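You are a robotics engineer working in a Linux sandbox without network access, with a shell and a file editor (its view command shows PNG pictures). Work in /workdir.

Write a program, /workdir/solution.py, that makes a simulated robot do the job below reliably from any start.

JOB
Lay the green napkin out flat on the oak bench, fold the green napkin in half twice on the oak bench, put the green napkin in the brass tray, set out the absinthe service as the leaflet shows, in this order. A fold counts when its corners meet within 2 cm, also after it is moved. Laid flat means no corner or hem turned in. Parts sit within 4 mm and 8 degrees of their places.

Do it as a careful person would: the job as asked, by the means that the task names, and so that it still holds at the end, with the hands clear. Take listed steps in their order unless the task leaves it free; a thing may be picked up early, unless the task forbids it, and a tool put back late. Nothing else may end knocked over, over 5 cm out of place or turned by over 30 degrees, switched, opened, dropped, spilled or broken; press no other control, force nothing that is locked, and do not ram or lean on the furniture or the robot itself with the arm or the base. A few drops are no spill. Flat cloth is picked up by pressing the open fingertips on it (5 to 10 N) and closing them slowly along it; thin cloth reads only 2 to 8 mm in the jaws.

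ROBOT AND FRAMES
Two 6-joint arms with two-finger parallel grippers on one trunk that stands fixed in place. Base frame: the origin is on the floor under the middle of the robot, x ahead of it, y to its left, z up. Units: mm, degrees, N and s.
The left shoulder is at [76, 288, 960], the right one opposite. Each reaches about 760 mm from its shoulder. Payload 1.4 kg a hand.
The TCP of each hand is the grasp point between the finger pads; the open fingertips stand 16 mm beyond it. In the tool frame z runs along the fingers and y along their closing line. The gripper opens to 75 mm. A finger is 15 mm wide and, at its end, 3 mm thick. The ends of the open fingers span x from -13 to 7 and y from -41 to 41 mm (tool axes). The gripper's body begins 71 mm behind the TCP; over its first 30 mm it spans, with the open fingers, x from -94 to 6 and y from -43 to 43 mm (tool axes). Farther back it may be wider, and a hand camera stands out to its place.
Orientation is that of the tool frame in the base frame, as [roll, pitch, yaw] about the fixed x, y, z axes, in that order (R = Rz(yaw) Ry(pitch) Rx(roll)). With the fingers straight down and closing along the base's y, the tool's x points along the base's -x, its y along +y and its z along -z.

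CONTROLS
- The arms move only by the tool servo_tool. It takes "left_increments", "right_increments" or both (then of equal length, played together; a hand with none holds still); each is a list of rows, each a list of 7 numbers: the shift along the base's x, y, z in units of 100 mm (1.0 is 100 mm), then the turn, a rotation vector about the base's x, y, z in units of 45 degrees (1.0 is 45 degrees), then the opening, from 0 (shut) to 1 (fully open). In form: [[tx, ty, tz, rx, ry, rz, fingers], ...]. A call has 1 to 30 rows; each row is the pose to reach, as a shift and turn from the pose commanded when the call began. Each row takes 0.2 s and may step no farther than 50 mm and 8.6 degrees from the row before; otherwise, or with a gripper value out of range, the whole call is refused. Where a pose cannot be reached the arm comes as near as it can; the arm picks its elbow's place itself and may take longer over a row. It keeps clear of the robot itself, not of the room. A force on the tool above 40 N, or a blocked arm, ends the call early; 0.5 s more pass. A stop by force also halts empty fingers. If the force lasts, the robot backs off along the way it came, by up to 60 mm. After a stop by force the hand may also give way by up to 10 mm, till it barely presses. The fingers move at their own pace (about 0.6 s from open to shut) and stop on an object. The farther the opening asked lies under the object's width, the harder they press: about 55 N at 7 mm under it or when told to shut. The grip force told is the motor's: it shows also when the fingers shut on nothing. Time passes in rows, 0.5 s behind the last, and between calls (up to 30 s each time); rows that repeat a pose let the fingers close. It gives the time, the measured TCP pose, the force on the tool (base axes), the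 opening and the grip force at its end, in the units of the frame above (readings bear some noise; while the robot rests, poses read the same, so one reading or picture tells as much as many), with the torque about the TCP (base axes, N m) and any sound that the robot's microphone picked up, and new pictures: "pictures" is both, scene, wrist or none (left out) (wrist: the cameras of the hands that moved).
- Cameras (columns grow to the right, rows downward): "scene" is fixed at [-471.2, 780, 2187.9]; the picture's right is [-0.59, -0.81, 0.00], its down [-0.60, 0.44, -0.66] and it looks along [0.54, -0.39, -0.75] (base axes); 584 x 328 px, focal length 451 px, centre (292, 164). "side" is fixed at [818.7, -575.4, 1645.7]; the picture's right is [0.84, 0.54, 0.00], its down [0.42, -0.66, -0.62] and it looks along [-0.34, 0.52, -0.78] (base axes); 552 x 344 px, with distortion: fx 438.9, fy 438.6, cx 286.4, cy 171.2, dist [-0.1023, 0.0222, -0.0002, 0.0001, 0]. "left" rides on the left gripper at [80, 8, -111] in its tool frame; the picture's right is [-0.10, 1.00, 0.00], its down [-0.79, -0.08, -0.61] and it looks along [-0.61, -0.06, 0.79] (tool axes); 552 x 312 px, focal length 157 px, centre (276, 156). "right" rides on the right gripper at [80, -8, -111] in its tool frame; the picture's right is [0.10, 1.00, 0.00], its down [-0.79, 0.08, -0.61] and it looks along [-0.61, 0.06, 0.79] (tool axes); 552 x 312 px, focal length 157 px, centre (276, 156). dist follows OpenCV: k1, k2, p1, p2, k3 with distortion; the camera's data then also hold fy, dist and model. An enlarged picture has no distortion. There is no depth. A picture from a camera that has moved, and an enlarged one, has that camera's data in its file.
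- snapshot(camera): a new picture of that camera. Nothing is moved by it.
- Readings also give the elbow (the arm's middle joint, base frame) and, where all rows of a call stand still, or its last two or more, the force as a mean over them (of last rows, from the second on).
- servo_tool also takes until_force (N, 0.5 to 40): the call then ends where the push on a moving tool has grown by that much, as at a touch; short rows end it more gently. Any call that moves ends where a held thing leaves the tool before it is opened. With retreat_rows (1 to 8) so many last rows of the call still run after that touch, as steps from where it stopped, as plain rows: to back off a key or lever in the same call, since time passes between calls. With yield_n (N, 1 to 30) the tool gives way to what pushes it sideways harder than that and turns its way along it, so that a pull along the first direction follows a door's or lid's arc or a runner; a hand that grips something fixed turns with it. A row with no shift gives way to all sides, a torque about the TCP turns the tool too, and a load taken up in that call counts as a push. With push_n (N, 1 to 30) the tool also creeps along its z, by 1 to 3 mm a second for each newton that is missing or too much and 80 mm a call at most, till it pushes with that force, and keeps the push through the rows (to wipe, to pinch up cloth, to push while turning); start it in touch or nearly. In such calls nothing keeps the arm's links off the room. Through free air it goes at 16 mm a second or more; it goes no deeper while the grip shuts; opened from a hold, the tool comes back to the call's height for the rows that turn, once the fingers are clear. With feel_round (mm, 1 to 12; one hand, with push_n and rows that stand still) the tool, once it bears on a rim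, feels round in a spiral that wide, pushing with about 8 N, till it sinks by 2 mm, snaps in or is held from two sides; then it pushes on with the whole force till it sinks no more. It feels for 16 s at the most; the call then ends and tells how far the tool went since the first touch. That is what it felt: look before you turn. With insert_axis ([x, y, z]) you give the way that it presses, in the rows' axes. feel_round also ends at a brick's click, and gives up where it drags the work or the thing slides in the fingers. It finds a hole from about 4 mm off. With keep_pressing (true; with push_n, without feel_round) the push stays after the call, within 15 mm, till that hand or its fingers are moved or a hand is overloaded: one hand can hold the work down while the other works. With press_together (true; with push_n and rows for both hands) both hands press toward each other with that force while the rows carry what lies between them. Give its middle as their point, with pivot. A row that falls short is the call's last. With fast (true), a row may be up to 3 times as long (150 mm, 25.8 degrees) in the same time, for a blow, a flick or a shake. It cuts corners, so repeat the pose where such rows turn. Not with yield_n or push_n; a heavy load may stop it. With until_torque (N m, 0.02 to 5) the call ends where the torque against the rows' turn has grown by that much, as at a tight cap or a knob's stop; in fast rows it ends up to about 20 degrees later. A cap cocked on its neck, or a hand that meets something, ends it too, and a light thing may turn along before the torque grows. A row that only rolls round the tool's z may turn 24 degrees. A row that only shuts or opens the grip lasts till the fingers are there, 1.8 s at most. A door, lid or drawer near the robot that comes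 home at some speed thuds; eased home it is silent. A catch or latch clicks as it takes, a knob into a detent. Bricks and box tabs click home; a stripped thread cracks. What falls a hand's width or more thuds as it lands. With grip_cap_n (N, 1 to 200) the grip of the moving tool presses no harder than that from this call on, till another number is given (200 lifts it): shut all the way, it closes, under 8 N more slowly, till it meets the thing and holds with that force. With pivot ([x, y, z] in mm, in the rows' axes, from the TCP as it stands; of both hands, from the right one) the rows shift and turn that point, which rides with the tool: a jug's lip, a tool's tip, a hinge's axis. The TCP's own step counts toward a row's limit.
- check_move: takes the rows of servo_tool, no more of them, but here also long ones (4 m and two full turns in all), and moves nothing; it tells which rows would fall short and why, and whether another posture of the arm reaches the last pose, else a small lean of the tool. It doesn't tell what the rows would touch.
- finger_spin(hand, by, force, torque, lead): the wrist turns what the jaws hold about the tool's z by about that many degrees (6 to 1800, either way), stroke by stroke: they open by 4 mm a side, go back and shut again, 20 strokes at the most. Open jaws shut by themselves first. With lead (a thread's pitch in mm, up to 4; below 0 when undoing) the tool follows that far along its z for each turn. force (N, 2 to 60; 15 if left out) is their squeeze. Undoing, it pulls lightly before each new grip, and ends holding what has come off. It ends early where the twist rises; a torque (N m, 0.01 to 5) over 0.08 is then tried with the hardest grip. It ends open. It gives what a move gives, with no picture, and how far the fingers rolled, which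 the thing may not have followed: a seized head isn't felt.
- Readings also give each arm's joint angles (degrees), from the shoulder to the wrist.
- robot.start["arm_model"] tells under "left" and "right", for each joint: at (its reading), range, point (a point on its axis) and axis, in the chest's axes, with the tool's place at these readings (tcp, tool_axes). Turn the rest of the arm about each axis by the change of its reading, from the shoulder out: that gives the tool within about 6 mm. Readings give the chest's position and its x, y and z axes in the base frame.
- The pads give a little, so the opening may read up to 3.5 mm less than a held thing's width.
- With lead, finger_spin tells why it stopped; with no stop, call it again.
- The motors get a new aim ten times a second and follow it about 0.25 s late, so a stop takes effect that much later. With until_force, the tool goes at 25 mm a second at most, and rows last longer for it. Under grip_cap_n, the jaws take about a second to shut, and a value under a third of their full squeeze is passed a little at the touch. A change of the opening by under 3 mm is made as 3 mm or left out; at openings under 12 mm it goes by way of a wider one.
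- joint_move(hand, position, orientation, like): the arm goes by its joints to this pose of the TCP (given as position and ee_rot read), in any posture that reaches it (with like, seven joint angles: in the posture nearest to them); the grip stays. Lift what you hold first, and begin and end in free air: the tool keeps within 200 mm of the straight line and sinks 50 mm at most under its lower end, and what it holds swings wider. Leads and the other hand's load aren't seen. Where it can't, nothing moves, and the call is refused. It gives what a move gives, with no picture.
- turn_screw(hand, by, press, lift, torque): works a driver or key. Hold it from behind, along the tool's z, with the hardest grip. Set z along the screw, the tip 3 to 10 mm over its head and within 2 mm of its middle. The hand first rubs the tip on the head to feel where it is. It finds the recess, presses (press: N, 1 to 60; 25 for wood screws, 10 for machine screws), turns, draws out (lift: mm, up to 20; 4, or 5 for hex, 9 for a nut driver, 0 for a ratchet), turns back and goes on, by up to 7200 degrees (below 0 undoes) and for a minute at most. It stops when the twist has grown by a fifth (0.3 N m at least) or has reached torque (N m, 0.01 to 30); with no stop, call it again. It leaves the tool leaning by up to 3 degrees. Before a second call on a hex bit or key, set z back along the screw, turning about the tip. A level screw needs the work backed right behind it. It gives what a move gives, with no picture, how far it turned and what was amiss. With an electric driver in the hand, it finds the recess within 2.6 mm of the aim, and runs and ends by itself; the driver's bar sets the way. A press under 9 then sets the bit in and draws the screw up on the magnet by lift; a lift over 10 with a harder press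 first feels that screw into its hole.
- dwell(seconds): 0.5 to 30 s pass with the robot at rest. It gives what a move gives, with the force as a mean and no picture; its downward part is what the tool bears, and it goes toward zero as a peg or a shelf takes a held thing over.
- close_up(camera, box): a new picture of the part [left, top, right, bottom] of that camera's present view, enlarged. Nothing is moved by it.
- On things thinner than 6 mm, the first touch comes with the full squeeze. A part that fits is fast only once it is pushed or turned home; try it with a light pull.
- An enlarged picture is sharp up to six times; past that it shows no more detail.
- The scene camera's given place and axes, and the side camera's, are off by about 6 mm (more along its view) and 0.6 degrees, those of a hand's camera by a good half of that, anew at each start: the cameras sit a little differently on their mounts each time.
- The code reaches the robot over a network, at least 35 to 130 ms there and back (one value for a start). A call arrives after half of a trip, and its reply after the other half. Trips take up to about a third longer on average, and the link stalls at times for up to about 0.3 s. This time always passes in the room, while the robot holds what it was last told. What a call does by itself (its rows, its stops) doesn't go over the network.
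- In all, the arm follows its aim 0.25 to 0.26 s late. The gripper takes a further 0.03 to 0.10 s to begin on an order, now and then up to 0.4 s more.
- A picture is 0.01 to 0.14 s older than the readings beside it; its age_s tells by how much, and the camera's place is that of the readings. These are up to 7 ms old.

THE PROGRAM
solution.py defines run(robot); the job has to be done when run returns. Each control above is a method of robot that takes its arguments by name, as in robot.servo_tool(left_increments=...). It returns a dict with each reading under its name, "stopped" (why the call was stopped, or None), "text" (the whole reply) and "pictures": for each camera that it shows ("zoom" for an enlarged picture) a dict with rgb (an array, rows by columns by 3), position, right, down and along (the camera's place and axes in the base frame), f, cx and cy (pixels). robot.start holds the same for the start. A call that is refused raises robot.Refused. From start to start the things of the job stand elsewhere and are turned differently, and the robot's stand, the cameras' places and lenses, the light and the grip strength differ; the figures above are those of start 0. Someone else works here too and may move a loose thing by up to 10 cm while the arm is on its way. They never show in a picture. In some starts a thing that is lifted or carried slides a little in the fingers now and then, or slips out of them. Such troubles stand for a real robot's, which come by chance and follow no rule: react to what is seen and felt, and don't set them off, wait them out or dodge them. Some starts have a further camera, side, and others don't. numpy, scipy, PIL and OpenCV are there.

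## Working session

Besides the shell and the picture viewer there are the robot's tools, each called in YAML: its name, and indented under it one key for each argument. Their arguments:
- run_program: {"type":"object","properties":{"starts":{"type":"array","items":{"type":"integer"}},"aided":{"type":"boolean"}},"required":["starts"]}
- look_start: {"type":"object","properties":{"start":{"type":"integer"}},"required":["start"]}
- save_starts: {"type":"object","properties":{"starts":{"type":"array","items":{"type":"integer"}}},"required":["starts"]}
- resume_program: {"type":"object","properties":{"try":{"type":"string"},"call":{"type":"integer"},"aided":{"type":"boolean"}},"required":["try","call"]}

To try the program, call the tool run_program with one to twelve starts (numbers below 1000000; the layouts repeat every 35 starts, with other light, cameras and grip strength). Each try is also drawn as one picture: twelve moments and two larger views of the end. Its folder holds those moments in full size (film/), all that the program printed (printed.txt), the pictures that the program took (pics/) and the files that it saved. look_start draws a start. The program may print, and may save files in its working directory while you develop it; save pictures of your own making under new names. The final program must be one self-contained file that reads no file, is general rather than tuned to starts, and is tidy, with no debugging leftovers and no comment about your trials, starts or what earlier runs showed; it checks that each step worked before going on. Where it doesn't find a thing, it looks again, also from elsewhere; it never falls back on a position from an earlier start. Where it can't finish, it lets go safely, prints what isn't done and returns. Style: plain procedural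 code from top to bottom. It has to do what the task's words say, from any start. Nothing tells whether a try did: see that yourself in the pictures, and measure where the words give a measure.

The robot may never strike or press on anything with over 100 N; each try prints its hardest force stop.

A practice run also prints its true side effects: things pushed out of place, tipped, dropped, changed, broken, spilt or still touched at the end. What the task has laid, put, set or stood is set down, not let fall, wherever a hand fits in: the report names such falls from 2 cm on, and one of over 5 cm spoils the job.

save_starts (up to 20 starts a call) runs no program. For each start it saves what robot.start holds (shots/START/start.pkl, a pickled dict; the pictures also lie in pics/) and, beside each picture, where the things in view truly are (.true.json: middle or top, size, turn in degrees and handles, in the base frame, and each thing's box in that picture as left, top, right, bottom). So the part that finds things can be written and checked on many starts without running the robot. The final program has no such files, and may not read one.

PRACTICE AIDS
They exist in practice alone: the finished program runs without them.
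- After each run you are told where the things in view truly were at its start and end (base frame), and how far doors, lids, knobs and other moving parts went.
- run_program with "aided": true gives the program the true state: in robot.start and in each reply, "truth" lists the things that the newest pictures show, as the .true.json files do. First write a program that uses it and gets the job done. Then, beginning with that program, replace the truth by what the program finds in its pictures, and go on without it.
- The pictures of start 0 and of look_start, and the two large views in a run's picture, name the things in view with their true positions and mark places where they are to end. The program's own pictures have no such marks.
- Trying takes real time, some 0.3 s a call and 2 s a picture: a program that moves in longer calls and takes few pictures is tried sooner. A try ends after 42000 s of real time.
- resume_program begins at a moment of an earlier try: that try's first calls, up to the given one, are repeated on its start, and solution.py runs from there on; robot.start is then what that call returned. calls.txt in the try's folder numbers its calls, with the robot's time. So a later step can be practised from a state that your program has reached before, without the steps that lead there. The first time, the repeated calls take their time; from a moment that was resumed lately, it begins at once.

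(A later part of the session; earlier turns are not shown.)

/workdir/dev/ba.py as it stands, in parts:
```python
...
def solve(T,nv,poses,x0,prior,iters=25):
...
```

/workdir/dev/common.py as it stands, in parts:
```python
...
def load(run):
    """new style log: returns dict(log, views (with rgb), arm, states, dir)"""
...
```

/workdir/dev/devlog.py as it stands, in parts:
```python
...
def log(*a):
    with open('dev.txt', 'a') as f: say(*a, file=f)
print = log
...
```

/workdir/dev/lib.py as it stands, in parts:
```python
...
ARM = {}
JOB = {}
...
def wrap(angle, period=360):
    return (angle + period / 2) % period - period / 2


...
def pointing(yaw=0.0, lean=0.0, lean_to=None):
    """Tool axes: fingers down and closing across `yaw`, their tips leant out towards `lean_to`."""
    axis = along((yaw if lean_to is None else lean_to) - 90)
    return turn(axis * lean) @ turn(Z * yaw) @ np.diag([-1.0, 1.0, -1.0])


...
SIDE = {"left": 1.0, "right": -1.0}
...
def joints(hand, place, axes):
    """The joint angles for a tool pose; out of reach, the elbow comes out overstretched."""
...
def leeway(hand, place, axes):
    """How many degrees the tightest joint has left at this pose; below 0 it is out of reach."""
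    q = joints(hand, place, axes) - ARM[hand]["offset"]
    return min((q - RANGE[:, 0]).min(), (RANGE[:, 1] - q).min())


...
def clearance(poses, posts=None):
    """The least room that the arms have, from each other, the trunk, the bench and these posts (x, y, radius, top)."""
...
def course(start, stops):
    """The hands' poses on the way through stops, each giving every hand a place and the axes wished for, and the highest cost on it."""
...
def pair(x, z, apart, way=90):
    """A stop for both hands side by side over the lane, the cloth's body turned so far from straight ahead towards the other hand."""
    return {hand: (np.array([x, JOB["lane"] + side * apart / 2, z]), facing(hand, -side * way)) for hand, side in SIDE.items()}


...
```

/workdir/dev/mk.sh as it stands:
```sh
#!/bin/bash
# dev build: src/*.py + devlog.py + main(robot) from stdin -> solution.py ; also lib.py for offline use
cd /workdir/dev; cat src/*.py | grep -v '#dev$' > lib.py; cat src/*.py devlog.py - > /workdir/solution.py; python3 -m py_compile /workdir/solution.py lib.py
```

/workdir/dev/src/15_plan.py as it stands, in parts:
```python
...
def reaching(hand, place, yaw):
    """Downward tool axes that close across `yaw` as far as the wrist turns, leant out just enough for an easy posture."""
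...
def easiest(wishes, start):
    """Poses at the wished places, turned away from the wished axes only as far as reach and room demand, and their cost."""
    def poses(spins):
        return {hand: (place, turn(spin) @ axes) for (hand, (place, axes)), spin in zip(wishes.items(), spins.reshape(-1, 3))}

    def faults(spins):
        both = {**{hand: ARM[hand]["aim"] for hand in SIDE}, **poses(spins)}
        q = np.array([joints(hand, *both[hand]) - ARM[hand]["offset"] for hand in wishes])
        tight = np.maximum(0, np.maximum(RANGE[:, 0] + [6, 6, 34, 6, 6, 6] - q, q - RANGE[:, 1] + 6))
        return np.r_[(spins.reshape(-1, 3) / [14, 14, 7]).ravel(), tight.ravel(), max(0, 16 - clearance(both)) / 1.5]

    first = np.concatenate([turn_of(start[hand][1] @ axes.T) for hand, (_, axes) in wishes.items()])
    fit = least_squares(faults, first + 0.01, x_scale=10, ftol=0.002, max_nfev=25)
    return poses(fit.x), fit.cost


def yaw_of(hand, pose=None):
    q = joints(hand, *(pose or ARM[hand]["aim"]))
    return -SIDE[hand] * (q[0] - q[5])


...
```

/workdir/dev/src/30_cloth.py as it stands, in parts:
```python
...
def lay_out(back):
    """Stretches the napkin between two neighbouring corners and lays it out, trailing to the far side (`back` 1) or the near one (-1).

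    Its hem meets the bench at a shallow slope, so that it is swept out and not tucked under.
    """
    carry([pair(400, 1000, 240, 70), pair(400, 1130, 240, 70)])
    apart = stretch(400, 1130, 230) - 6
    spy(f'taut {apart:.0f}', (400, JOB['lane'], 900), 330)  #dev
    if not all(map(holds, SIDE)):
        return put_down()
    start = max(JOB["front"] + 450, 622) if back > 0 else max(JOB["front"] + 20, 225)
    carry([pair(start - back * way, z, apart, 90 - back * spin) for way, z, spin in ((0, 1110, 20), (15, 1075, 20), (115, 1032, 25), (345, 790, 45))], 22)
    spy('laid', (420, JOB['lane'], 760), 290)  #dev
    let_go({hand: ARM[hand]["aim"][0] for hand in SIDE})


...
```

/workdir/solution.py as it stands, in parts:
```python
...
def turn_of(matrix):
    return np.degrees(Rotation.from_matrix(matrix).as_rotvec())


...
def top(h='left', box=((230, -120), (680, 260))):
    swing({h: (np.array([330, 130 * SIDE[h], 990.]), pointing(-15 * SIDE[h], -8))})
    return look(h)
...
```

```bash
cd /workdir/dev; cat > t25.py <<'E'
from lib import *
import pickle
d=pickle.load(open('/workdir/runs/075_start35/log.pkl','rb')); tag,arm,job=d['states'][172]; ARM.update(arm); JOB.update(job)
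def desc(h, p, R): return f"{h} lean {np.degrees(np.arccos(-R[2,2])):.0f} q={joints(h,p,R).round()}"
def go(stops):
    poses,c=course({h:ARM[h]['aim'] for h in SIDE},stops)
    for h in SIDE: ARM[h]['aim']=poses[-1][h]
    return poses,c
for lane in (15,165):
 JOB['lane']=lane; JOB['posts']=[]
 for inner in ((1,1),(-1,1),(1,-1)):
  for back,start in ((1,637),(1,687),(-1,225)):
    for h,i in zip(SIDE,inner): ARM[h]['inner']=i; ARM[h]['aim']=(np.array([400,lane+140*SIDE[h],800.]),pointing(wrap(-SIDE[h]*(90-45*back)-90*i)*.75))
    c0=go([pair(400, 1000, 240, 70), pair(400, 1130, 240, 70),pair(400, 1130, 280, 70)])[1]
    poses,c=go([pair(start - back * way, z, 280, 90 - back * spin) for way, z, spin in ((0, 1110, 20), (15, 1075, 20), (115, 1032, 25), (345, 790, 45))])
    k=int(np.argmax([back*p['left'][0][0] for p in poses]))
    print(lane,inner,back,start,round(c0),round(c,1),min(round(leeway(h,*p[h])) for p in poses for h in SIDE),min(round(clearance(p)) for p in poses),*[desc(h,*poses[k][h]) for h in SIDE])
E
python3 t25.py
```

```text
15 (1, 1) 1 637 4 16.6 6 23 left lean 50 q=[  19.   32.   56.   42.   92. -105.] right lean 63 q=[14. 33. 55. 30. 89. 37.]
15 (1, 1) 1 687 4 23.0 6 57 left lean 60 q=[  17.   37.   56.   27.   92. -107.] right lean 73 q=[13. 38. 55. 14. 90. 36.]
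15 (1, 1) -1 225 12 10.1 6 49 left lean 47 q=[ -1. -32. 117.  83.  44. 106.] right lean 25 q=[ 41. -14.  87.  82.  88.  22.]
15 (-1, 1) 1 637 4 19.8 6 46 left lean 62 q=[11. 32. 56. 31. 87. 34.] right lean 63 q=[14. 33. 55. 30. 87. 37.]
15 (-1, 1) 1 687 4 26.9 6 57 left lean 72 q=[11. 37. 56. 16. 90. 33.] right lean 73 q=[13. 38. 55. 14. 90. 36.]
15 (-1, 1) -1 225 4 3.2 6 55 left lean 25 q=[ 37. -17.  89.  83.  89.  17.] right lean 25 q=[ 42. -14.  87.  82.  88.  22.]
15 (1, -1) 1 637 3 13.6 6 23 left lean 50 q=[  21.   33.   56.   42.   99. -107.] right lean 52 q=[  23.   34.   55.   40.   97. -104.]
15 (1, -1) 1 687 3 19.4 6 36 left lean 60 q=[  17.   37.   56.   27.   93. -107.] right lean 62 q=[  20.   39.   55.   24.   92. -104.]
15 (1, -1) -1 225 18 18.5 6 49 left lean 47 q=[ -1. -32. 117.  83.  44. 106.] right lean 50 q=[  7. -26. 116.  82.  41. 111.]
165 (1, 1) 1 637 6 19.2 6 23 left lean 45 q=[   4.   30.   56.   50.   92. -118.] right lean 74 q=[27. 40. 55. 11. 91. 49.]
165 (1, 1) 1 687 6 27.6 6 57 left lean 55 q=[   4.   35.   56.   34.   92. -118.] right lean 88 q=[ 25.  47.  55. -10.  93.  47.]
165 (1, 1) -1 225 6 4.4 6 54 left lean 34 q=[-20. -47. 110.  83.  87. 100.] right lean 24 q=[58. 13. 62. 82. 88. 39.]
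165 (-1, 1) 1 637 6 23.2 6 46 left lean 60 q=[-2. 30. 56. 35. 88. 19.] right lean 74 q=[26. 40. 55. 11. 89. 50.]
165 (-1, 1) 1 687 6 32.2 6 57 left lean 69 q=[-2. 35. 56. 20. 89. 19.] right lean 88 q=[ 25.  47.  55. -10.  92.  47.]
165 (-1, 1) -1 225 6 4.0 6 55 left lean 31 q=[  5. -32.  98.  83.  92. -16.] right lean 24 q=[57. 13. 62. 82. 87. 38.]
165 (1, -1) 1 637 5 16.8 6 23 left lean 45 q=[   4.   30.   56.   50.   92. -118.] right lean 67 q=[ 33.  40.  55.  18.  89. -90.]
165 (1, -1) 1 687 5 24.6 6 36 left lean 55 q=[   4.   35.   56.   34.   92. -118.] right lean 81 q=[ 31.  47.  55.  -3.  88. -92.]
165 (1, -1) -1 225 26 26.7 5 43 left lean 34 q=[-19. -47. 110.  83.  88. 101.] right lean 75 q=[ 35.  11.  99.  82.  15. 111.]
```

```bash
cd /workdir/dev; python3 - <<'E'
p='src/30_cloth.py'; s=open(p).read()
s=s.replace('start = max(JOB["front"] + 450, 622) if back > 0','start = np.clip(JOB["front"] + 445, 622, 655) if back > 0')
open(p,'w').write(s)
p='src/15_plan.py'; s=open(p).read()
s=s.replace('''    first = np.concatenate([turn_of(start[hand][1] @ axes.T) for hand, (_, axes) in wishes.items()])
    fit = least_squares(faults, first + 0.01, x_scale=10, ftol=0.002, max_nfev=25)
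    return poses(fit.x), fit.cost
''','''    def solve(first):
        spins = np.concatenate([turn_of(first[hand] @ axes.T) for hand, (_, axes) in wishes.items()])
        return least_squares(faults, spins + 0.01, x_scale=10, ftol=0.002, max_nfev=25)

    fit = solve({hand: start[hand][1] for hand in wishes})
    if fit.cost > 300:
        fit = min(fit, solve({hand: reaching(hand, wishes[hand][0], yaw_of(hand, start[hand])) for hand in wishes}), key=lambda fit: fit.cost)
    return poses(fit.x), fit.cost
''')
open(p,'w').write(s)
E
./mk.sh < m_cloth.py; cat > chk.py <<'E'
"""poor man's pyflakes: names used but never defined, and unused top-level functions"""
import ast,sys,builtins,symtable
src=open(sys.argv[1]).read(); top=symtable.symtable(src,'x','exec'); defined={s.get_name() for s in top.get_symbols() if s.is_assigned() or s.is_imported() or s.is_namespace()}|set(dir(builtins)); used=set()
def walk(t):
    for s in t.get_symbols():
        if s.is_referenced() and (s.is_global() or t is top):
            used.add(s.get_name())
            if s.get_name() not in defined: print('UNDEFINED',s.get_name(),'in',t.get_name(),t.get_lineno())
    for c in t.get_children(): walk(c)
walk(top)
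if len(sys.argv)>2: print('unused',sorted(defined-used-set(dir(builtins))))
E
python3 chk.py ../solution.py; echo 'python3 chk.py ../solution.py' >> mk.sh
```

```text
UNDEFINED h in top 1591
UNDEFINED lift in unpinch 1599
```

run_program:
  starts: [140,141,142,149,153,154,155,159,163,165,167,169]
  aided: true

```text
start 140: the program ran to its end; ended at 592 s after 292 calls; force stops 0; side effects: none; picture: runs/084_start140/film.png
truly, at the start (base frame, mm): green napkin middle [499.0, 104.0, 758.0], its own corners [[436.0, 115.0, 736.0], [488.0, -4.0, 736.0], [492.0, 109.0, 806.0], [510.0, 226.0, 736.0]], 18% lying open; oak bench top [587.0, 220.0, 735.0], turned -90.0 degrees; linen tray top [439.0, 413.0, 739.0], turned -93.0 degrees; walnut serving plank middle [515.0, -259.0, 766.0], turned -91.0 degrees; reservoir glass middle [247.0, -173.0, 789.0], turned 176.0 degrees; small carafe middle [411.0, -188.0, 800.0], turned -63.0 degrees; absinthe miniature middle [394.0, -285.0, 784.0], turned -148.0 degrees; dripper bowl middle [282.0, -248.0, 756.0], turned -173.0 degrees; absinthe sugar cube middle [304.0, -149.0, 752.0], turned -151.0 degrees; carafe stopper middle [294.0, -391.0, 759.0], turned 71.0 degrees; stirrer middle [369.0, -371.0, 803.0], turned -91.0 degrees; absinthe board middle [401.0, -258.0, 753.0], turned -91.0 degrees; brass tray middle [439.0, 413.0, 746.0], turned -93.0 degrees
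truly, at the end (base frame, mm): green napkin middle [459.0, 175.0, 752.0], its own corners [[461.0, 175.0, 736.0], [331.0, 161.0, 745.0], [509.0, 180.0, 765.0], [424.0, 291.0, 736.0]], 21% lying open; oak bench top [587.0, 220.0, 735.0], turned -90.0 degrees; linen tray top [439.0, 449.0, 739.0], turned -93.0 degrees; walnut serving plank middle [515.0, -259.0, 766.0], turned -91.0 degrees; reservoir glass middle [247.0, -173.0, 789.0], turned 176.0 degrees; small carafe middle [411.0, -188.0, 800.0], turned -63.0 degrees; absinthe miniature middle [394.0, -285.0, 784.0], turned -148.0 degrees; dripper bowl middle [282.0, -248.0, 756.0], turned -173.0 degrees; absinthe sugar cube middle [304.0, -149.0, 752.0], turned -151.0 degrees; carafe stopper middle [294.0, -391.0, 759.0], turned 71.0 degrees; stirrer middle [369.0, -371.0, 803.0], turned -91.0 degrees; absinthe board middle [401.0, -258.0, 753.0], turned -91.0 degrees; brass tray middle [439.0, 449.0, 746.0], turned -93.0 degrees; small wooden bin middle [753.0, -331.0, 772.0], turned -85.0 degrees
heap 1 0.21 [ 57  81  99 109]; heap 1 0.2 [ 75 134 224 148]; heap 1 0.21 [121 131 180 142]; cloth
    JOB['shape'] = spread_napkin(JOB['heap'], 160); mark('flat'); say('FLAT', end='; ')
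                   ~~~~~~~~~~~~~^^^^^^^^^^^^^^^^^^
  File "solution.py", line 1304, in spread_napkin
    raise Unfinished("the napkin does not lie flat")
<run_path>.Unfinished: the napkin does not lie flat

start 141: the program ran to its end; ended at 669 s after 324 calls; force stops 0; side effects: none; picture: runs/084_start141/film.png
truly, at the start (base frame, mm): green napkin middle [500.0, 104.0, 758.0], its own corners [[436.0, 114.0, 736.0], [488.0, -4.0, 736.0], [503.0, 129.0, 802.0], [514.0, 226.0, 738.0]], 18% lying open; oak bench top [587.0, 220.0, 735.0], turned -90.0 degrees; linen tray top [410.0, 353.0, 739.0], turned -89.0 degrees; walnut serving plank middle [507.0, -250.0, 766.0], turned -87.0 degrees; reservoir glass middle [394.0, -168.0, 789.0], turned 99.0 degrees; small carafe middle [385.0, -253.0, 800.0], turned 84.0 degrees; absinthe miniature middle [268.0, -318.0, 784.0], turned -67.0 degrees; dripper bowl middle [312.0, -176.0, 756.0], turned -87.0 degrees; absinthe sugar cube middle [438.0, -240.0, 752.0], turned 80.0 degrees; carafe stopper middle [432.0, -322.0, 759.0], turned -102.0 degrees; stirrer middle [368.0, -372.0, 804.0], turned -87.0 degrees; absinthe board middle [392.0, -256.0, 753.0], turned -87.0 degrees; brass tray middle [410.0, 353.0, 746.0], turned -89.0 degrees
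truly, at the end (base frame, mm): green napkin middle [365.0, 78.0, 737.0], its own corners [[235.0, 264.0, 736.0], [223.0, -74.0, 736.0], [533.0, -100.0, 757.0], [547.0, 254.0, 736.0]], 90% lying open; oak bench top [587.0, 220.0, 735.0], turned -90.0 degrees; linen tray top [409.0, 450.0, 739.0], turned -90.0 degrees; walnut serving plank middle [507.0, -250.0, 766.0], turned -87.0 degrees; reservoir glass middle [394.0, -168.0, 789.0], turned 99.0 degrees; small carafe middle [385.0, -253.0, 800.0], turned 84.0 degrees; absinthe miniature middle [268.0, -318.0, 784.0], turned -67.0 degrees; dripper bowl middle [312.0, -176.0, 756.0], turned -87.0 degrees; absinthe sugar cube middle [438.0, -240.0, 752.0], turned 80.0 degrees; carafe stopper middle [432.0, -322.0, 759.0], turned -102.0 degrees; stirrer middle [368.0, -372.0, 804.0], turned -87.0 degrees; absinthe board middle [392.0, -256.0, 753.0], turned -87.0 degrees; brass tray middle [409.0, 450.0, 746.0], turned -90.0 degrees; small wooden bin middle [767.0, -314.0, 772.0], turned -94.0 degrees
heap 1 0.74 [367 304 314 248]; pair 1.0 0.94 [372 351 309 298]; pair 1.0 0.9 [312 338 311 354]; cloth
    JOB['shape'] = spread_napkin(JOB['heap'], 160); mark('flat'); say('FLAT', end='; ')
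                   ~~~~~~~~~~~~~^^^^^^^^^^^^^^^^^^
  File "solution.py", line 1304, in spread_napkin
    raise Unfinished("the napkin does not lie flat")
<run_path>.Unfinished: the napkin does not lie flat

start 142: the program ran to its end; ended at 783 s after 366 calls; force stops 0; side effects: none; picture: runs/084_start142/film.png
truly, at the start (base frame, mm): green napkin middle [499.0, 104.0, 758.0], its own corners [[436.0, 115.0, 736.0], [488.0, -4.0, 736.0], [492.0, 109.0, 806.0], [510.0, 226.0, 736.0]], 18% lying open; oak bench top [587.0, 220.0, 735.0], turned -90.0 degrees; linen tray top [426.0, 388.0, 739.0], turned -102.0 degrees; walnut serving plank middle [516.0, -253.0, 766.0], turned -92.0 degrees; reservoir glass middle [419.0, -155.0, 789.0], turned -92.0 degrees; small carafe middle [416.0, -240.0, 800.0], turned -92.0 degrees; absinthe miniature middle [304.0, -370.0, 784.0], turned -125.0 degrees; dripper bowl middle [328.0, -162.0, 756.0], turned -92.0 degrees; absinthe sugar cube middle [258.0, -259.0, 752.0], turned 160.0 degrees; carafe stopper middle [265.0, -197.0, 759.0], turned 148.0 degrees; stirrer middle [368.0, -361.0, 803.0], turned -92.0 degrees; absinthe board middle [401.0, -249.0, 753.0], turned -92.0 degrees; brass tray middle [426.0, 388.0, 746.0], turned -102.0 degrees
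truly, at the end (base frame, mm): green napkin middle [431.0, 402.0, 741.0], its own corners [[487.0, 295.0, 744.0], [486.0, 286.0, 740.0], [486.0, 286.0, 742.0], [486.0, 293.0, 743.0]], 26% lying open; oak bench top [587.0, 220.0, 735.0], turned -90.0 degrees; linen tray top [424.0, 401.0, 739.0], turned -108.0 degrees; walnut serving plank middle [516.0, -253.0, 766.0], turned -92.0 degrees; reservoir glass middle [419.0, -155.0, 789.0], turned -92.0 degrees; small carafe middle [416.0, -240.0, 800.0], turned -92.0 degrees; absinthe miniature middle [304.0, -370.0, 784.0], turned -125.0 degrees; dripper bowl middle [328.0, -162.0, 756.0], turned -92.0 degrees; absinthe sugar cube middle [258.0, -259.0, 752.0], turned 160.0 degrees; carafe stopper middle [265.0, -197.0, 759.0], turned 148.0 degrees; stirrer middle [368.0, -361.0, 803.0], turned -92.0 degrees; absinthe board middle [401.0, -249.0, 753.0], turned -92.0 degrees; brass tray middle [424.0, 401.0, 746.0], turned -108.0 degrees
heap 1 0.96 [367 347 365 367]; pair -1.0 0.98 [369 360 367 371]; FLAT; ruck [0, 2]; strip [  2 373   4 373]; fold spread 8 horiz 7; box [187 188] 7; tow spread 10 horiz 9; box [187 194] 11; home spread 10 horiz 9

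start 149: the program ran to its end; ended at 653 s after 308 calls; force stops 0; side effects: none; picture: runs/084_start149/film.png
truly, at the start (base frame, mm): green napkin middle [499.0, 154.0, 758.0], its own corners [[436.0, 165.0, 736.0], [488.0, 46.0, 736.0], [492.0, 159.0, 806.0], [510.0, 276.0, 736.0]], 18% lying open; oak bench top [587.0, 270.0, 735.0], turned -90.0 degrees; linen tray top [419.0, 517.0, 739.0], turned -100.0 degrees; walnut serving plank middle [503.0, -206.0, 766.0], turned -88.0 degrees; reservoir glass middle [273.0, -221.0, 789.0], turned -71.0 degrees; small carafe middle [397.0, -163.0, 800.0], turned 52.0 degrees; absinthe miniature middle [409.0, -300.0, 784.0], turned -5.0 degrees; dripper bowl middle [314.0, -70.0, 754.0], turned -103.0 degrees; absinthe sugar cube middle [224.0, -132.0, 752.0], turned -5.0 degrees; carafe stopper middle [268.0, -304.0, 759.0], turned 106.0 degrees; stirrer middle [363.0, -326.0, 803.0], turned -88.0 degrees; absinthe board middle [388.0, -211.0, 753.0], turned -88.0 degrees; brass tray middle [419.0, 517.0, 746.0], turned -100.0 degrees
truly, at the end (base frame, mm): green napkin middle [374.0, 153.0, 737.0], its own corners [[209.0, 342.0, 738.0], [194.0, -30.0, 736.0], [569.0, -21.0, 741.0], [499.0, 341.0, 737.0]], 91% lying open; oak bench top [587.0, 270.0, 735.0], turned -90.0 degrees; linen tray top [419.0, 517.0, 739.0], turned -100.0 degrees; walnut serving plank middle [503.0, -206.0, 766.0], turned -88.0 degrees; reservoir glass middle [273.0, -221.0, 789.0], turned -71.0 degrees; small carafe middle [397.0, -163.0, 800.0], turned 52.0 degrees; absinthe miniature middle [409.0, -300.0, 784.0], turned -5.0 degrees; dripper bowl middle [314.0, -70.0, 754.0], turned -103.0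 degrees; absinthe sugar cube middle [224.0, -132.0, 752.0], turned -5.0 degrees; carafe stopper middle [268.0, -304.0, 759.0], turned 106.0 degrees; stirrer middle [363.0, -326.0, 803.0], turned -88.0 degrees; absinthe board middle [388.0, -211.0, 753.0], turned -88.0 degrees; small wooden bin middle [800.0, -213.0, 772.0], turned -62.0 degrees; brass tray middle [419.0, 517.0, 746.0], turned -100.0 degrees
heap 1 0.89 [295 331 366 364]; pair 1.0 0.9 [278 371 377 367]; pair 1.0 0.91 [290 372 375 368]; cloth
    JOB['shape'] = spread_napkin(JOB['heap'], 160); mark('flat'); say('FLAT', end='; ')
                   ~~~~~~~~~~~~~^^^^^^^^^^^^^^^^^^
  File "solution.py", line 1304, in spread_napkin
    raise Unfinished("the napkin does not lie flat")
<run_path>.Unfinished: the napkin does not lie flat

start 153: the program ran to its end; ended at 865 s after 388 calls; force stops 0; side effects: none; picture: runs/084_start153/film.png
truly, at the start (base frame, mm): green napkin middle [449.0, 4.0, 758.0], its own corners [[386.0, 15.0, 736.0], [438.0, -104.0, 736.0], [442.0, 9.0, 806.0], [460.0, 126.0, 736.0]], 18% lying open; oak bench top [537.0, 120.0, 735.0], turned -90.0 degrees; linen tray top [336.0, 347.0, 739.0], turned -114.0 degrees; walnut serving plank middle [478.0, -359.0, 766.0], turned -91.0 degrees; reservoir glass middle [359.0, -404.0, 789.0], turned 163.0 degrees; small carafe middle [225.0, -403.0, 800.0], turned 10.0 degrees; absinthe miniature middle [309.0, -297.0, 784.0], turned -178.0 degrees; dripper bowl middle [241.0, -277.0, 756.0], turned -135.0 degrees; absinthe sugar cube middle [218.0, -488.0, 752.0], turned -35.0 degrees; carafe stopper middle [274.0, -476.0, 759.0], turned 147.0 degrees; stirrer middle [332.0, -471.0, 803.0],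 turned -91.0 degrees; absinthe board middle [363.0, -358.0, 753.0], turned -91.0 degrees; brass tray middle [336.0, 347.0, 746.0], turned -114.0 degrees
truly, at the end (base frame, mm): green napkin middle [479.0, -21.0, 739.0], its own corners [[297.0, 138.0, 736.0], [293.0, -133.0, 749.0], [635.0, -94.0, 736.0], [660.0, 147.0, 736.0]], 79% lying open; oak bench top [537.0, 120.0, 735.0], turned -90.0 degrees; linen tray top [337.0, 387.0, 739.0], turned -117.0 degrees; walnut serving plank middle [478.0, -359.0, 766.0], turned -91.0 degrees; reservoir glass middle [359.0, -404.0, 789.0], turned 163.0 degrees; small carafe middle [225.0, -403.0, 800.0], turned 10.0 degrees; absinthe miniature middle [309.0, -297.0, 784.0], turned -178.0 degrees; dripper bowl middle [241.0, -277.0, 756.0], turned -135.0 degrees; absinthe sugar cube middle [218.0, -488.0, 752.0], turned -35.0 degrees; carafe stopper middle [274.0, -476.0, 759.0], turned 147.0 degrees; stirrer middle [332.0, -471.0, 803.0], turned -91.0 degrees; small wooden bin middle [715.0, -366.0, 772.0], turned -123.0 degrees; brass tray middle [337.0, 387.0, 746.0], turned -117.0 degrees; absinthe board middle [363.0, -358.0, 753.0], turned -91.0 degrees; teal t-shirt middle [533.0, 644.0, 783.0], its own corners (two of the hem, then the upper outer ends) [[541.0, 550.0, 743.0], [513.0, 654.0, 741.0], [662.0, 564.0, 751.0], [473.0, 575.0, 740.0]], the middle of its top edge [565.0, 755.0, 743.0], 12% lying open
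heap 1 0.25 [258  79  83 196]; heap 1 0.74 [358 294 276 247]; pair -1.0 0.79 [363 271 344 242]; cloth
    JOB['shape'] = spread_napkin(JOB['heap'], 160); mark('flat'); say('FLAT', end='; ')
                   ~~~~~~~~~~~~~^^^^^^^^^^^^^^^^^^
  File "solution.py", line 1304, in spread_napkin
    raise Unfinished("the napkin does not lie flat")
<run_path>.Unfinished: the napkin does not lie flat

start 154: the program ran to its end; ended at 762 s after 358 calls; force stops 1, the hardest at 49 N; side effects: none; picture: runs/084_start154/film.png
truly, at the start (base frame, mm): green napkin middle [499.0, 104.0, 758.0], its own corners [[436.0, 115.0, 736.0], [488.0, -4.0, 736.0], [492.0, 109.0, 806.0], [510.0, 226.0, 736.0]], 18% lying open; oak bench top [587.0, 220.0, 735.0], turned -90.0 degrees; linen tray top [413.0, 422.0, 739.0], turned -105.0 degrees; walnut serving plank middle [522.0, -163.0, 766.0], turned 82.0 degrees; reservoir glass middle [416.0, -179.0, 789.0], turned 115.0 degrees; small carafe middle [382.0, -295.0, 800.0], turned -105.0 degrees; absinthe miniature middle [436.0, -368.0, 784.0], turned 4.0 degrees; dripper bowl middle [260.0, -162.0, 756.0], turned 50.0 degrees; absinthe sugar cube middle [253.0, -237.0, 752.0], turned 14.0 degrees; carafe stopper middle [536.0, -331.0, 759.0], turned -159.0 degrees; stirrer middle [366.0, -379.0, 804.0], turned -91.0 degrees; absinthe board middle [396.0, -265.0, 753.0], turned -90.0 degrees; brass tray middle [413.0, 422.0, 746.0], turned -105.0 degrees; small wooden bin middle [718.0, -294.0, 772.0], turned -87.0 degrees
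truly, at the end (base frame, mm): green napkin middle [373.0, 168.0, 737.0], its own corners [[212.0, 355.0, 736.0], [202.0, -10.0, 740.0], [556.0, -18.0, 736.0], [548.0, 352.0, 736.0]], 94% lying open; oak bench top [587.0, 220.0, 735.0], turned -90.0 degrees; linen tray top [349.0, 516.0, 739.0], turned -104.0 degrees; walnut serving plank middle [515.0, -175.0, 766.0], turned 75.0 degrees; reservoir glass middle [416.0, -179.0, 789.0], turned 115.0 degrees; small carafe middle [382.0, -295.0, 800.0], turned -105.0 degrees; absinthe miniature middle [436.0, -368.0, 784.0], turned 4.0 degrees; dripper bowl middle [260.0, -162.0, 756.0], turned 50.0 degrees; absinthe sugar cube middle [253.0, -237.0, 752.0], turned 14.0 degrees; carafe stopper middle [536.0, -331.0, 759.0], turned -159.0 degrees; stirrer middle [366.0, -379.0, 804.0], turned -91.0 degrees; absinthe board middle [396.0, -265.0, 753.0], turned -90.0 degrees; small wooden bin middle [718.0, -294.0, 772.0], turned -87.0 degrees; brass tray middle [349.0, 516.0, 746.0], turned -104.0 degrees
heap 1 0.91 [328 336 348 363]; pair -1.0 0.91 [294 349 345 360]; pair 1.0 0.94 [336 365 354 370]; cloth
    JOB['shape'] = spread_napkin(JOB['heap'], 160); mark('flat'); say('FLAT', end='; ')
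                   ~~~~~~~~~~~~~^^^^^^^^^^^^^^^^^^
  File "solution.py", line 1304, in spread_napkin
    raise Unfinished("the napkin does not lie flat")
<run_path>.Unfinished: the napkin does not lie flat

start 155: the program ran to its end; ended at 111 s after 84 calls; force stops 0; side effects: none; picture: runs/084_start155/film.png
truly, at the start (base frame, mm): green napkin middle [449.0, 4.0, 758.0], its own corners [[386.0, 15.0, 736.0], [438.0, -104.0, 736.0], [442.0, 9.0, 806.0], [460.0, 126.0, 736.0]], 18% lying open; oak bench top [537.0, 120.0, 735.0], turned -90.0 degrees; linen tray top [352.0, 366.0, 739.0], turned -99.0 degrees; walnut serving plank middle [484.0, -396.0, 766.0], turned 90.0 degrees; reservoir glass middle [411.0, -159.0, 761.0], turned -166.0 degrees; small carafe middle [348.0, -381.0, 800.0], turned 120.0 degrees; absinthe miniature middle [199.0, -177.0, 750.0], turned -179.0 degrees; dripper bowl middle [270.0, -280.0, 756.0], turned -90.0 degrees; absinthe sugar cube middle [204.0, -309.0, 752.0], turned -35.0 degrees; carafe stopper middle [210.0, -396.0, 759.0], turned 121.0 degrees; stirrer middle [315.0, -479.0, 804.0], turned -90.0 degrees; absinthe board middle [345.0, -365.0, 753.0], turned -90.0 degrees; brass tray middle [352.0, 366.0, 746.0], turned -99.0 degrees; small wooden bin middle [668.0, -365.0, 772.0], turned -58.0 degrees
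truly, at the end (base frame, mm): green napkin middle [449.0, 4.0, 758.0], its own corners [[386.0, 15.0, 736.0], [438.0, -104.0, 736.0], [442.0, 9.0, 806.0], [460.0, 126.0, 736.0]], 18% lying open; oak bench top [537.0, 120.0, 735.0], turned -90.0 degrees; linen tray top [352.0, 366.0, 739.0], turned -99.0 degrees; walnut serving plank middle [484.0, -396.0, 766.0], turned 90.0 degrees; reservoir glass middle [411.0, -159.0, 761.0], turned -166.0 degrees; small carafe middle [348.0, -381.0, 800.0], turned 120.0 degrees; absinthe miniature middle [199.0, -177.0, 750.0], turned -179.0 degrees; dripper bowl middle [270.0, -280.0, 756.0], turned -90.0 degrees; absinthe sugar cube middle [204.0, -309.0, 752.0], turned -35.0 degrees; carafe stopper middle [210.0, -396.0, 759.0], turned 121.0 degrees; stirrer middle [315.0, -479.0, 804.0], turned -90.0 degrees; absinthe board middle [345.0, -365.0, 753.0], turned -90.0 degrees; absinthe leaflet middle [787.0, 274.0, 868.0], turned -92.0 degrees; brass tray middle [352.0, 366.0, 746.0], turned -99.0 degrees; teal t-shirt middle [533.0, 644.0, 783.0], its own corners (two of the hem, then the upper outer ends) [[541.0, 550.0, 743.0], [513.0, 654.0, 741.0], [662.0, 564.0, 751.0], [473.0, 575.0, 740.0]], the middle of its top edge [565.0, 755.0, 743.0], 12% lying open; wash basket middle [555.0, 652.0, 785.0], turned 0.0 degrees
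lane blocked

start 159: the program ran to its end; ended at 693 s after 310 calls; force stops 0; side effects: none; picture: runs/084_start159/film.png
truly, at the start (base frame, mm): green napkin middle [451.0, 104.0, 758.0], its own corners [[386.0, 114.0, 736.0], [438.0, -4.0, 736.0], [442.0, 110.0, 806.0], [447.0, 231.0, 740.0]], 18% lying open; oak bench top [537.0, 220.0, 735.0], turned -90.0 degrees; linen tray top [374.0, 341.0, 739.0], turned -107.0 degrees; walnut serving plank middle [464.0, -155.0, 766.0], turned 90.0 degrees; reservoir glass middle [207.0, -343.0, 789.0], turned 90.0 degrees; small carafe middle [324.0, -240.0, 800.0], turned -90.0 degrees; absinthe miniature middle [207.0, -236.0, 784.0], turned -138.0 degrees; dripper bowl middle [264.0, -143.0, 756.0], turned 151.0 degrees; absinthe sugar cube middle [355.0, -370.0, 752.0], turned -151.0 degrees; carafe stopper middle [191.0, -169.0, 759.0], turned 75.0 degrees; stirrer middle [318.0, -367.0, 803.0], turned -86.0 degrees; absinthe board middle [339.0, -253.0, 753.0], turned -86.0 degrees; brass tray middle [374.0, 341.0, 746.0], turned -107.0 degrees
truly, at the end (base frame, mm): green napkin middle [451.0, 258.0, 758.0], its own corners [[472.0, 231.0, 736.0], [363.0, 244.0, 750.0], [402.0, 173.0, 736.0], [376.0, 319.0, 736.0]], 16% lying open; oak bench top [537.0, 220.0, 735.0], turned -90.0 degrees; linen tray top [340.0, 530.0, 739.0], turned -116.0 degrees; walnut serving plank middle [464.0, -155.0, 766.0], turned 90.0 degrees; reservoir glass middle [207.0, -343.0, 789.0], turned 90.0 degrees; small carafe middle [324.0, -240.0, 800.0], turned -90.0 degrees; absinthe miniature middle [207.0, -236.0, 784.0], turned -138.0 degrees; dripper bowl middle [264.0, -143.0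, 756.0], turned 151.0 degrees; absinthe sugar cube middle [355.0, -370.0, 752.0], turned -151.0 degrees; carafe stopper middle [191.0, -169.0, 759.0], turned 75.0 degrees; stirrer middle [318.0, -367.0, 803.0], turned -86.0 degrees; small wooden bin middle [664.0, -254.0, 772.0], turned -109.0 degrees; absinthe board middle [339.0, -253.0, 753.0], turned -86.0 degrees; brass tray middle [340.0, 530.0, 746.0], turned -116.0 degrees
heap 1 0.18 [ 97 101 142  81]; heap 1 0.14 [72 86 21 20]; heap 1 0.16 [130 110  82 148]; cloth
    JOB['shape'] = spread_napkin(JOB['heap'], 160); mark('flat'); say('FLAT', end='; ')
                   ~~~~~~~~~~~~~^^^^^^^^^^^^^^^^^^
  File "solution.py", line 1304, in spread_napkin
    raise Unfinished("the napkin does not lie flat")
<run_path>.Unfinished: the napkin does not lie flat

start 163: the program ran to its end; ended at 687 s after 324 calls; force stops 0; side effects: none; picture: runs/084_start163/film.png
truly, at the start (base frame, mm): green napkin middle [502.0, 103.0, 759.0], its own corners [[435.0, 114.0, 736.0], [488.0, -4.0, 736.0], [495.0, 109.0, 804.0], [500.0, 216.0, 736.0]], 18% lying open; oak bench top [587.0, 220.0, 735.0], turned -90.0 degrees; linen tray top [417.0, 312.0, 739.0], turned -123.0 degrees; walnut serving plank middle [513.0, -252.0, 766.0], turned -88.0 degrees; reservoir glass middle [389.0, -139.0, 789.0], turned -90.0 degrees; small carafe middle [413.0, -245.0, 800.0], turned -88.0 degrees; absinthe miniature middle [236.0, -131.0, 784.0], turned -69.0 degrees; dripper bowl middle [283.0, -201.0, 756.0], turned 81.0 degrees; absinthe sugar cube middle [268.0, -279.0, 752.0], turned 169.0 degrees; carafe stopper middle [242.0, -354.0, 759.0], turned 149.0 degrees; stirrer middle [372.0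, -370.0, 804.0], turned -88.0 degrees; absinthe board middle [398.0, -255.0, 753.0], turned -88.0 degrees; brass tray middle [417.0, 312.0, 746.0], turned -123.0 degrees
truly, at the end (base frame, mm): green napkin middle [429.0, 203.0, 752.0], its own corners [[477.0, 235.0, 736.0], [445.0, 149.0, 772.0], [286.0, 154.0, 736.0], [448.0, 212.0, 735.0]], 21% lying open; oak bench top [587.0, 220.0, 735.0], turned -90.0 degrees; linen tray top [418.0, 496.0, 739.0], turned -132.0 degrees; walnut serving plank middle [513.0, -252.0, 766.0], turned -88.0 degrees; reservoir glass middle [389.0, -139.0, 789.0], turned -90.0 degrees; small carafe middle [413.0, -245.0, 800.0], turned -88.0 degrees; absinthe miniature middle [236.0, -131.0, 784.0], turned -69.0 degrees; dripper bowl middle [283.0, -201.0, 756.0], turned 81.0 degrees; absinthe sugar cube middle [268.0, -279.0, 752.0], turned 169.0 degrees; carafe stopper middle [242.0, -354.0, 759.0], turned 149.0 degrees; stirrer middle [372.0, -370.0, 804.0], turned -88.0 degrees; absinthe board middle [398.0, -255.0, 753.0], turned -88.0 degrees; brass tray middle [418.0, 496.0, 746.0], turned -132.0 degrees
heap 1 0.18 [ 46 110  81  96]; heap 1 0.21 [ 28  84  95 171]; heap 1 0.21 [ 37  98 163 172]; cloth
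    JOB['shape'] = spread_napkin(JOB['heap'], 160); mark('flat'); say('FLAT', end='; ')
                   ~~~~~~~~~~~~~^^^^^^^^^^^^^^^^^^
  File "solution.py", line 1304, in spread_napkin
    raise Unfinished("the napkin does not lie flat")
<run_path>.Unfinished: the napkin does not lie flat

start 165: the program ran to its end; ended at 869 s after 402 calls; force stops 0; side effects: none; picture: runs/084_start165/film.png
truly, at the start (base frame, mm): green napkin middle [549.0, 54.0, 758.0], its own corners [[486.0, 65.0, 736.0], [538.0, -54.0, 736.0], [542.0, 59.0, 806.0], [560.0, 176.0, 736.0]], 18% lying open; oak bench top [637.0, 170.0, 735.0], turned -90.0 degrees; linen tray top [455.0, 392.0, 739.0], turned -119.0 degrees; walnut serving plank middle [566.0, -314.0, 766.0], turned -90.0 degrees; reservoir glass middle [453.0, -185.0, 789.0], turned 175.0 degrees; small carafe middle [431.0, -276.0, 800.0], turned -21.0 degrees; absinthe miniature middle [295.0, -312.0, 784.0], turned -25.0 degrees; dripper bowl middle [364.0, -171.0, 754.0], turned 72.0 degrees; absinthe sugar cube middle [382.0, -427.0, 752.0], turned -98.0 degrees; carafe stopper middle [292.0, -187.0, 759.0], turned 112.0 degrees; stirrer middle [421.0, -425.0, 803.0], turned -90.0 degrees; absinthe board middle [451.0, -313.0, 753.0], turned -90.0 degrees; brass tray middle [455.0, 392.0, 746.0], turned -119.0 degrees
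truly, at the end (base frame, mm): green napkin middle [403.0, 49.0, 740.0], its own corners [[233.0, 198.0, 735.0], [266.0, -133.0, 754.0], [512.0, -34.0, 736.0], [597.0, 201.0, 740.0]], 76% lying open; oak bench top [637.0, 170.0, 735.0], turned -90.0 degrees; linen tray top [456.0, 431.0, 739.0], turned -121.0 degrees; walnut serving plank middle [566.0, -314.0, 766.0], turned -90.0 degrees; reservoir glass middle [453.0, -185.0, 789.0], turned 175.0 degrees; small carafe middle [431.0, -276.0, 800.0], turned -21.0 degrees; absinthe miniature middle [295.0, -312.0, 784.0], turned -25.0 degrees; dripper bowl middle [364.0, -171.0, 754.0], turned 72.0 degrees; absinthe sugar cube middle [382.0, -427.0, 752.0], turned -98.0 degrees; carafe stopper middle [292.0, -187.0, 759.0], turned 112.0 degrees; stirrer middle [421.0, -425.0, 803.0], turned -90.0 degrees; brass tray middle [456.0, 431.0, 746.0], turned -121.0 degrees; absinthe board middle [451.0, -313.0, 753.0], turned -90.0 degrees; small wooden bin middle [810.0, -319.0, 772.0], turned -114.0 degrees
heap 1 0.27 [307 164 281  34]; heap 1 0.3 [338 115 238 255]; heap 1 0.76 [364 333 265 249]; cloth
    JOB['shape'] = spread_napkin(JOB['heap'], 160); mark('flat'); say('FLAT', end='; ')
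                   ~~~~~~~~~~~~~^^^^^^^^^^^^^^^^^^
  File "solution.py", line 1304, in spread_napkin
    raise Unfinished("the napkin does not lie flat")
<run_path>.Unfinished: the napkin does not lie flat

start 167: the program ran to its end; ended at 110 s after 84 calls; force stops 0; side effects: none; picture: runs/084_start167/film.png
truly, at the start (base frame, mm): green napkin middle [499.0, 104.0, 758.0], its own corners [[436.0, 115.0, 736.0], [488.0, -4.0, 736.0], [492.0, 109.0, 806.0], [510.0, 226.0, 736.0]], 18% lying open; oak bench top [587.0, 220.0, 735.0], turned -90.0 degrees; linen tray top [421.0, 426.0, 739.0], turned -103.0 degrees; walnut serving plank middle [515.0, -254.0, 766.0], turned -89.0 degrees; reservoir glass middle [260.0, -373.0, 789.0], turned -162.0 degrees; small carafe middle [414.0, -246.0, 800.0], turned -89.0 degrees; absinthe miniature middle [252.0, -254.0, 784.0], turned -124.0 degrees; dripper bowl middle [408.0, -168.0, 756.0], turned -14.0 degrees; absinthe sugar cube middle [353.0, -321.0, 752.0], turned -43.0 degrees; carafe stopper middle [285.0, -72.0, 750.0], turned 121.0 degrees; stirrer middle [372.0, -370.0, 803.0], turned -89.0 degrees; absinthe board middle [400.0, -256.0, 753.0], turned -89.0 degrees; brass tray middle [421.0, 426.0, 746.0], turned -103.0 degrees
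truly, at the end (base frame, mm): green napkin middle [499.0, 104.0, 758.0], its own corners [[436.0, 115.0, 736.0], [488.0, -4.0, 736.0], [492.0, 109.0, 806.0], [510.0, 226.0, 736.0]], 18% lying open; oak bench top [587.0, 220.0, 735.0], turned -90.0 degrees; linen tray top [421.0, 426.0, 739.0], turned -103.0 degrees; walnut serving plank middle [515.0, -254.0, 766.0], turned -89.0 degrees; reservoir glass middle [260.0, -373.0, 789.0], turned -162.0 degrees; small carafe middle [414.0, -246.0, 800.0], turned -89.0 degrees; absinthe miniature middle [252.0, -254.0, 784.0], turned -124.0 degrees; dripper bowl middle [408.0, -168.0, 756.0], turned -14.0 degrees; absinthe sugar cube middle [353.0, -321.0, 752.0], turned -43.0 degrees; carafe stopper middle [285.0, -72.0, 750.0], turned 121.0 degrees; stirrer middle [372.0, -370.0, 803.0], turned -89.0 degrees; absinthe board middle [400.0, -256.0, 753.0], turned -89.0 degrees; absinthe leaflet middle [836.0, 369.0, 868.0], turned -87.0 degrees; brass tray middle [421.0, 426.0, 746.0], turned -103.0 degrees
lane blocked

start 169: the program ran to its end; ended at 112 s after 84 calls; force stops 0; side effects: none; picture: runs/084_start169/film.png
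truly, at the start (base frame, mm): green napkin middle [549.0, 54.0, 758.0], its own corners [[486.0, 65.0, 736.0], [538.0, -54.0, 736.0], [542.0, 59.0, 806.0], [560.0, 176.0, 736.0]], 18% lying open; oak bench top [637.0, 170.0, 735.0], turned -90.0 degrees; linen tray top [466.0, 349.0, 739.0], turned -93.0 degrees; walnut serving plank middle [560.0, -315.0, 766.0], turned -90.0 degrees; reservoir glass middle [460.0, -220.0, 789.0], turned -90.0 degrees; small carafe middle [460.0, -305.0, 800.0], turned -90.0 degrees; absinthe miniature middle [408.0, -368.0, 784.0], turned -29.0 degrees; dripper bowl middle [337.0, -212.0, 756.0], turned 90.0 degrees; absinthe sugar cube middle [388.0, -168.0, 747.0], turned -50.0 degrees; carafe stopper middle [283.0, -418.0, 759.0], turned 20.0 degrees; stirrer middle [415.0, -429.0, 804.0], turned -90.0 degrees; absinthe board middle [445.0, -315.0, 753.0], turned -90.0 degrees; brass tray middle [466.0, 349.0, 746.0], turned -93.0 degrees
truly, at the end (base frame, mm): green napkin middle [549.0, 54.0, 758.0], its own corners [[486.0, 65.0, 736.0], [538.0, -54.0, 736.0], [542.0, 59.0, 806.0], [560.0, 176.0, 736.0]], 18% lying open; oak bench top [637.0, 170.0, 735.0], turned -90.0 degrees; linen tray top [466.0, 349.0, 739.0], turned -93.0 degrees; walnut serving plank middle [560.0, -315.0, 766.0], turned -90.0 degrees; reservoir glass middle [460.0, -220.0, 789.0], turned -90.0 degrees; small carafe middle [460.0, -305.0, 800.0], turned -90.0 degrees; absinthe miniature middle [408.0, -368.0, 784.0], turned -29.0 degrees; dripper bowl middle [337.0, -212.0, 756.0], turned 90.0 degrees; absinthe sugar cube middle [388.0, -168.0, 747.0], turned -50.0 degrees; carafe stopper middle [283.0, -418.0, 759.0], turned 20.0 degrees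; stirrer middle [415.0, -429.0, 804.0], turned -90.0 degrees; absinthe board middle [445.0, -315.0, 753.0], turned -90.0 degrees; brass tray middle [466.0, 349.0, 746.0], turned -93.0 degrees; absinthe leaflet middle [900.0, 291.0, 868.0], turned -92.0 degrees; teal t-shirt middle [633.0, 694.0, 783.0], its own corners (two of the hem, then the upper outer ends) [[641.0, 600.0, 743.0], [613.0, 704.0, 741.0], [762.0, 614.0, 751.0], [573.0, 625.0, 740.0]], the middle of its top edge [665.0, 805.0, 743.0], 12% lying open; wash basket middle [655.0, 702.0, 785.0], turned 0.0 degrees
lane blocked
```

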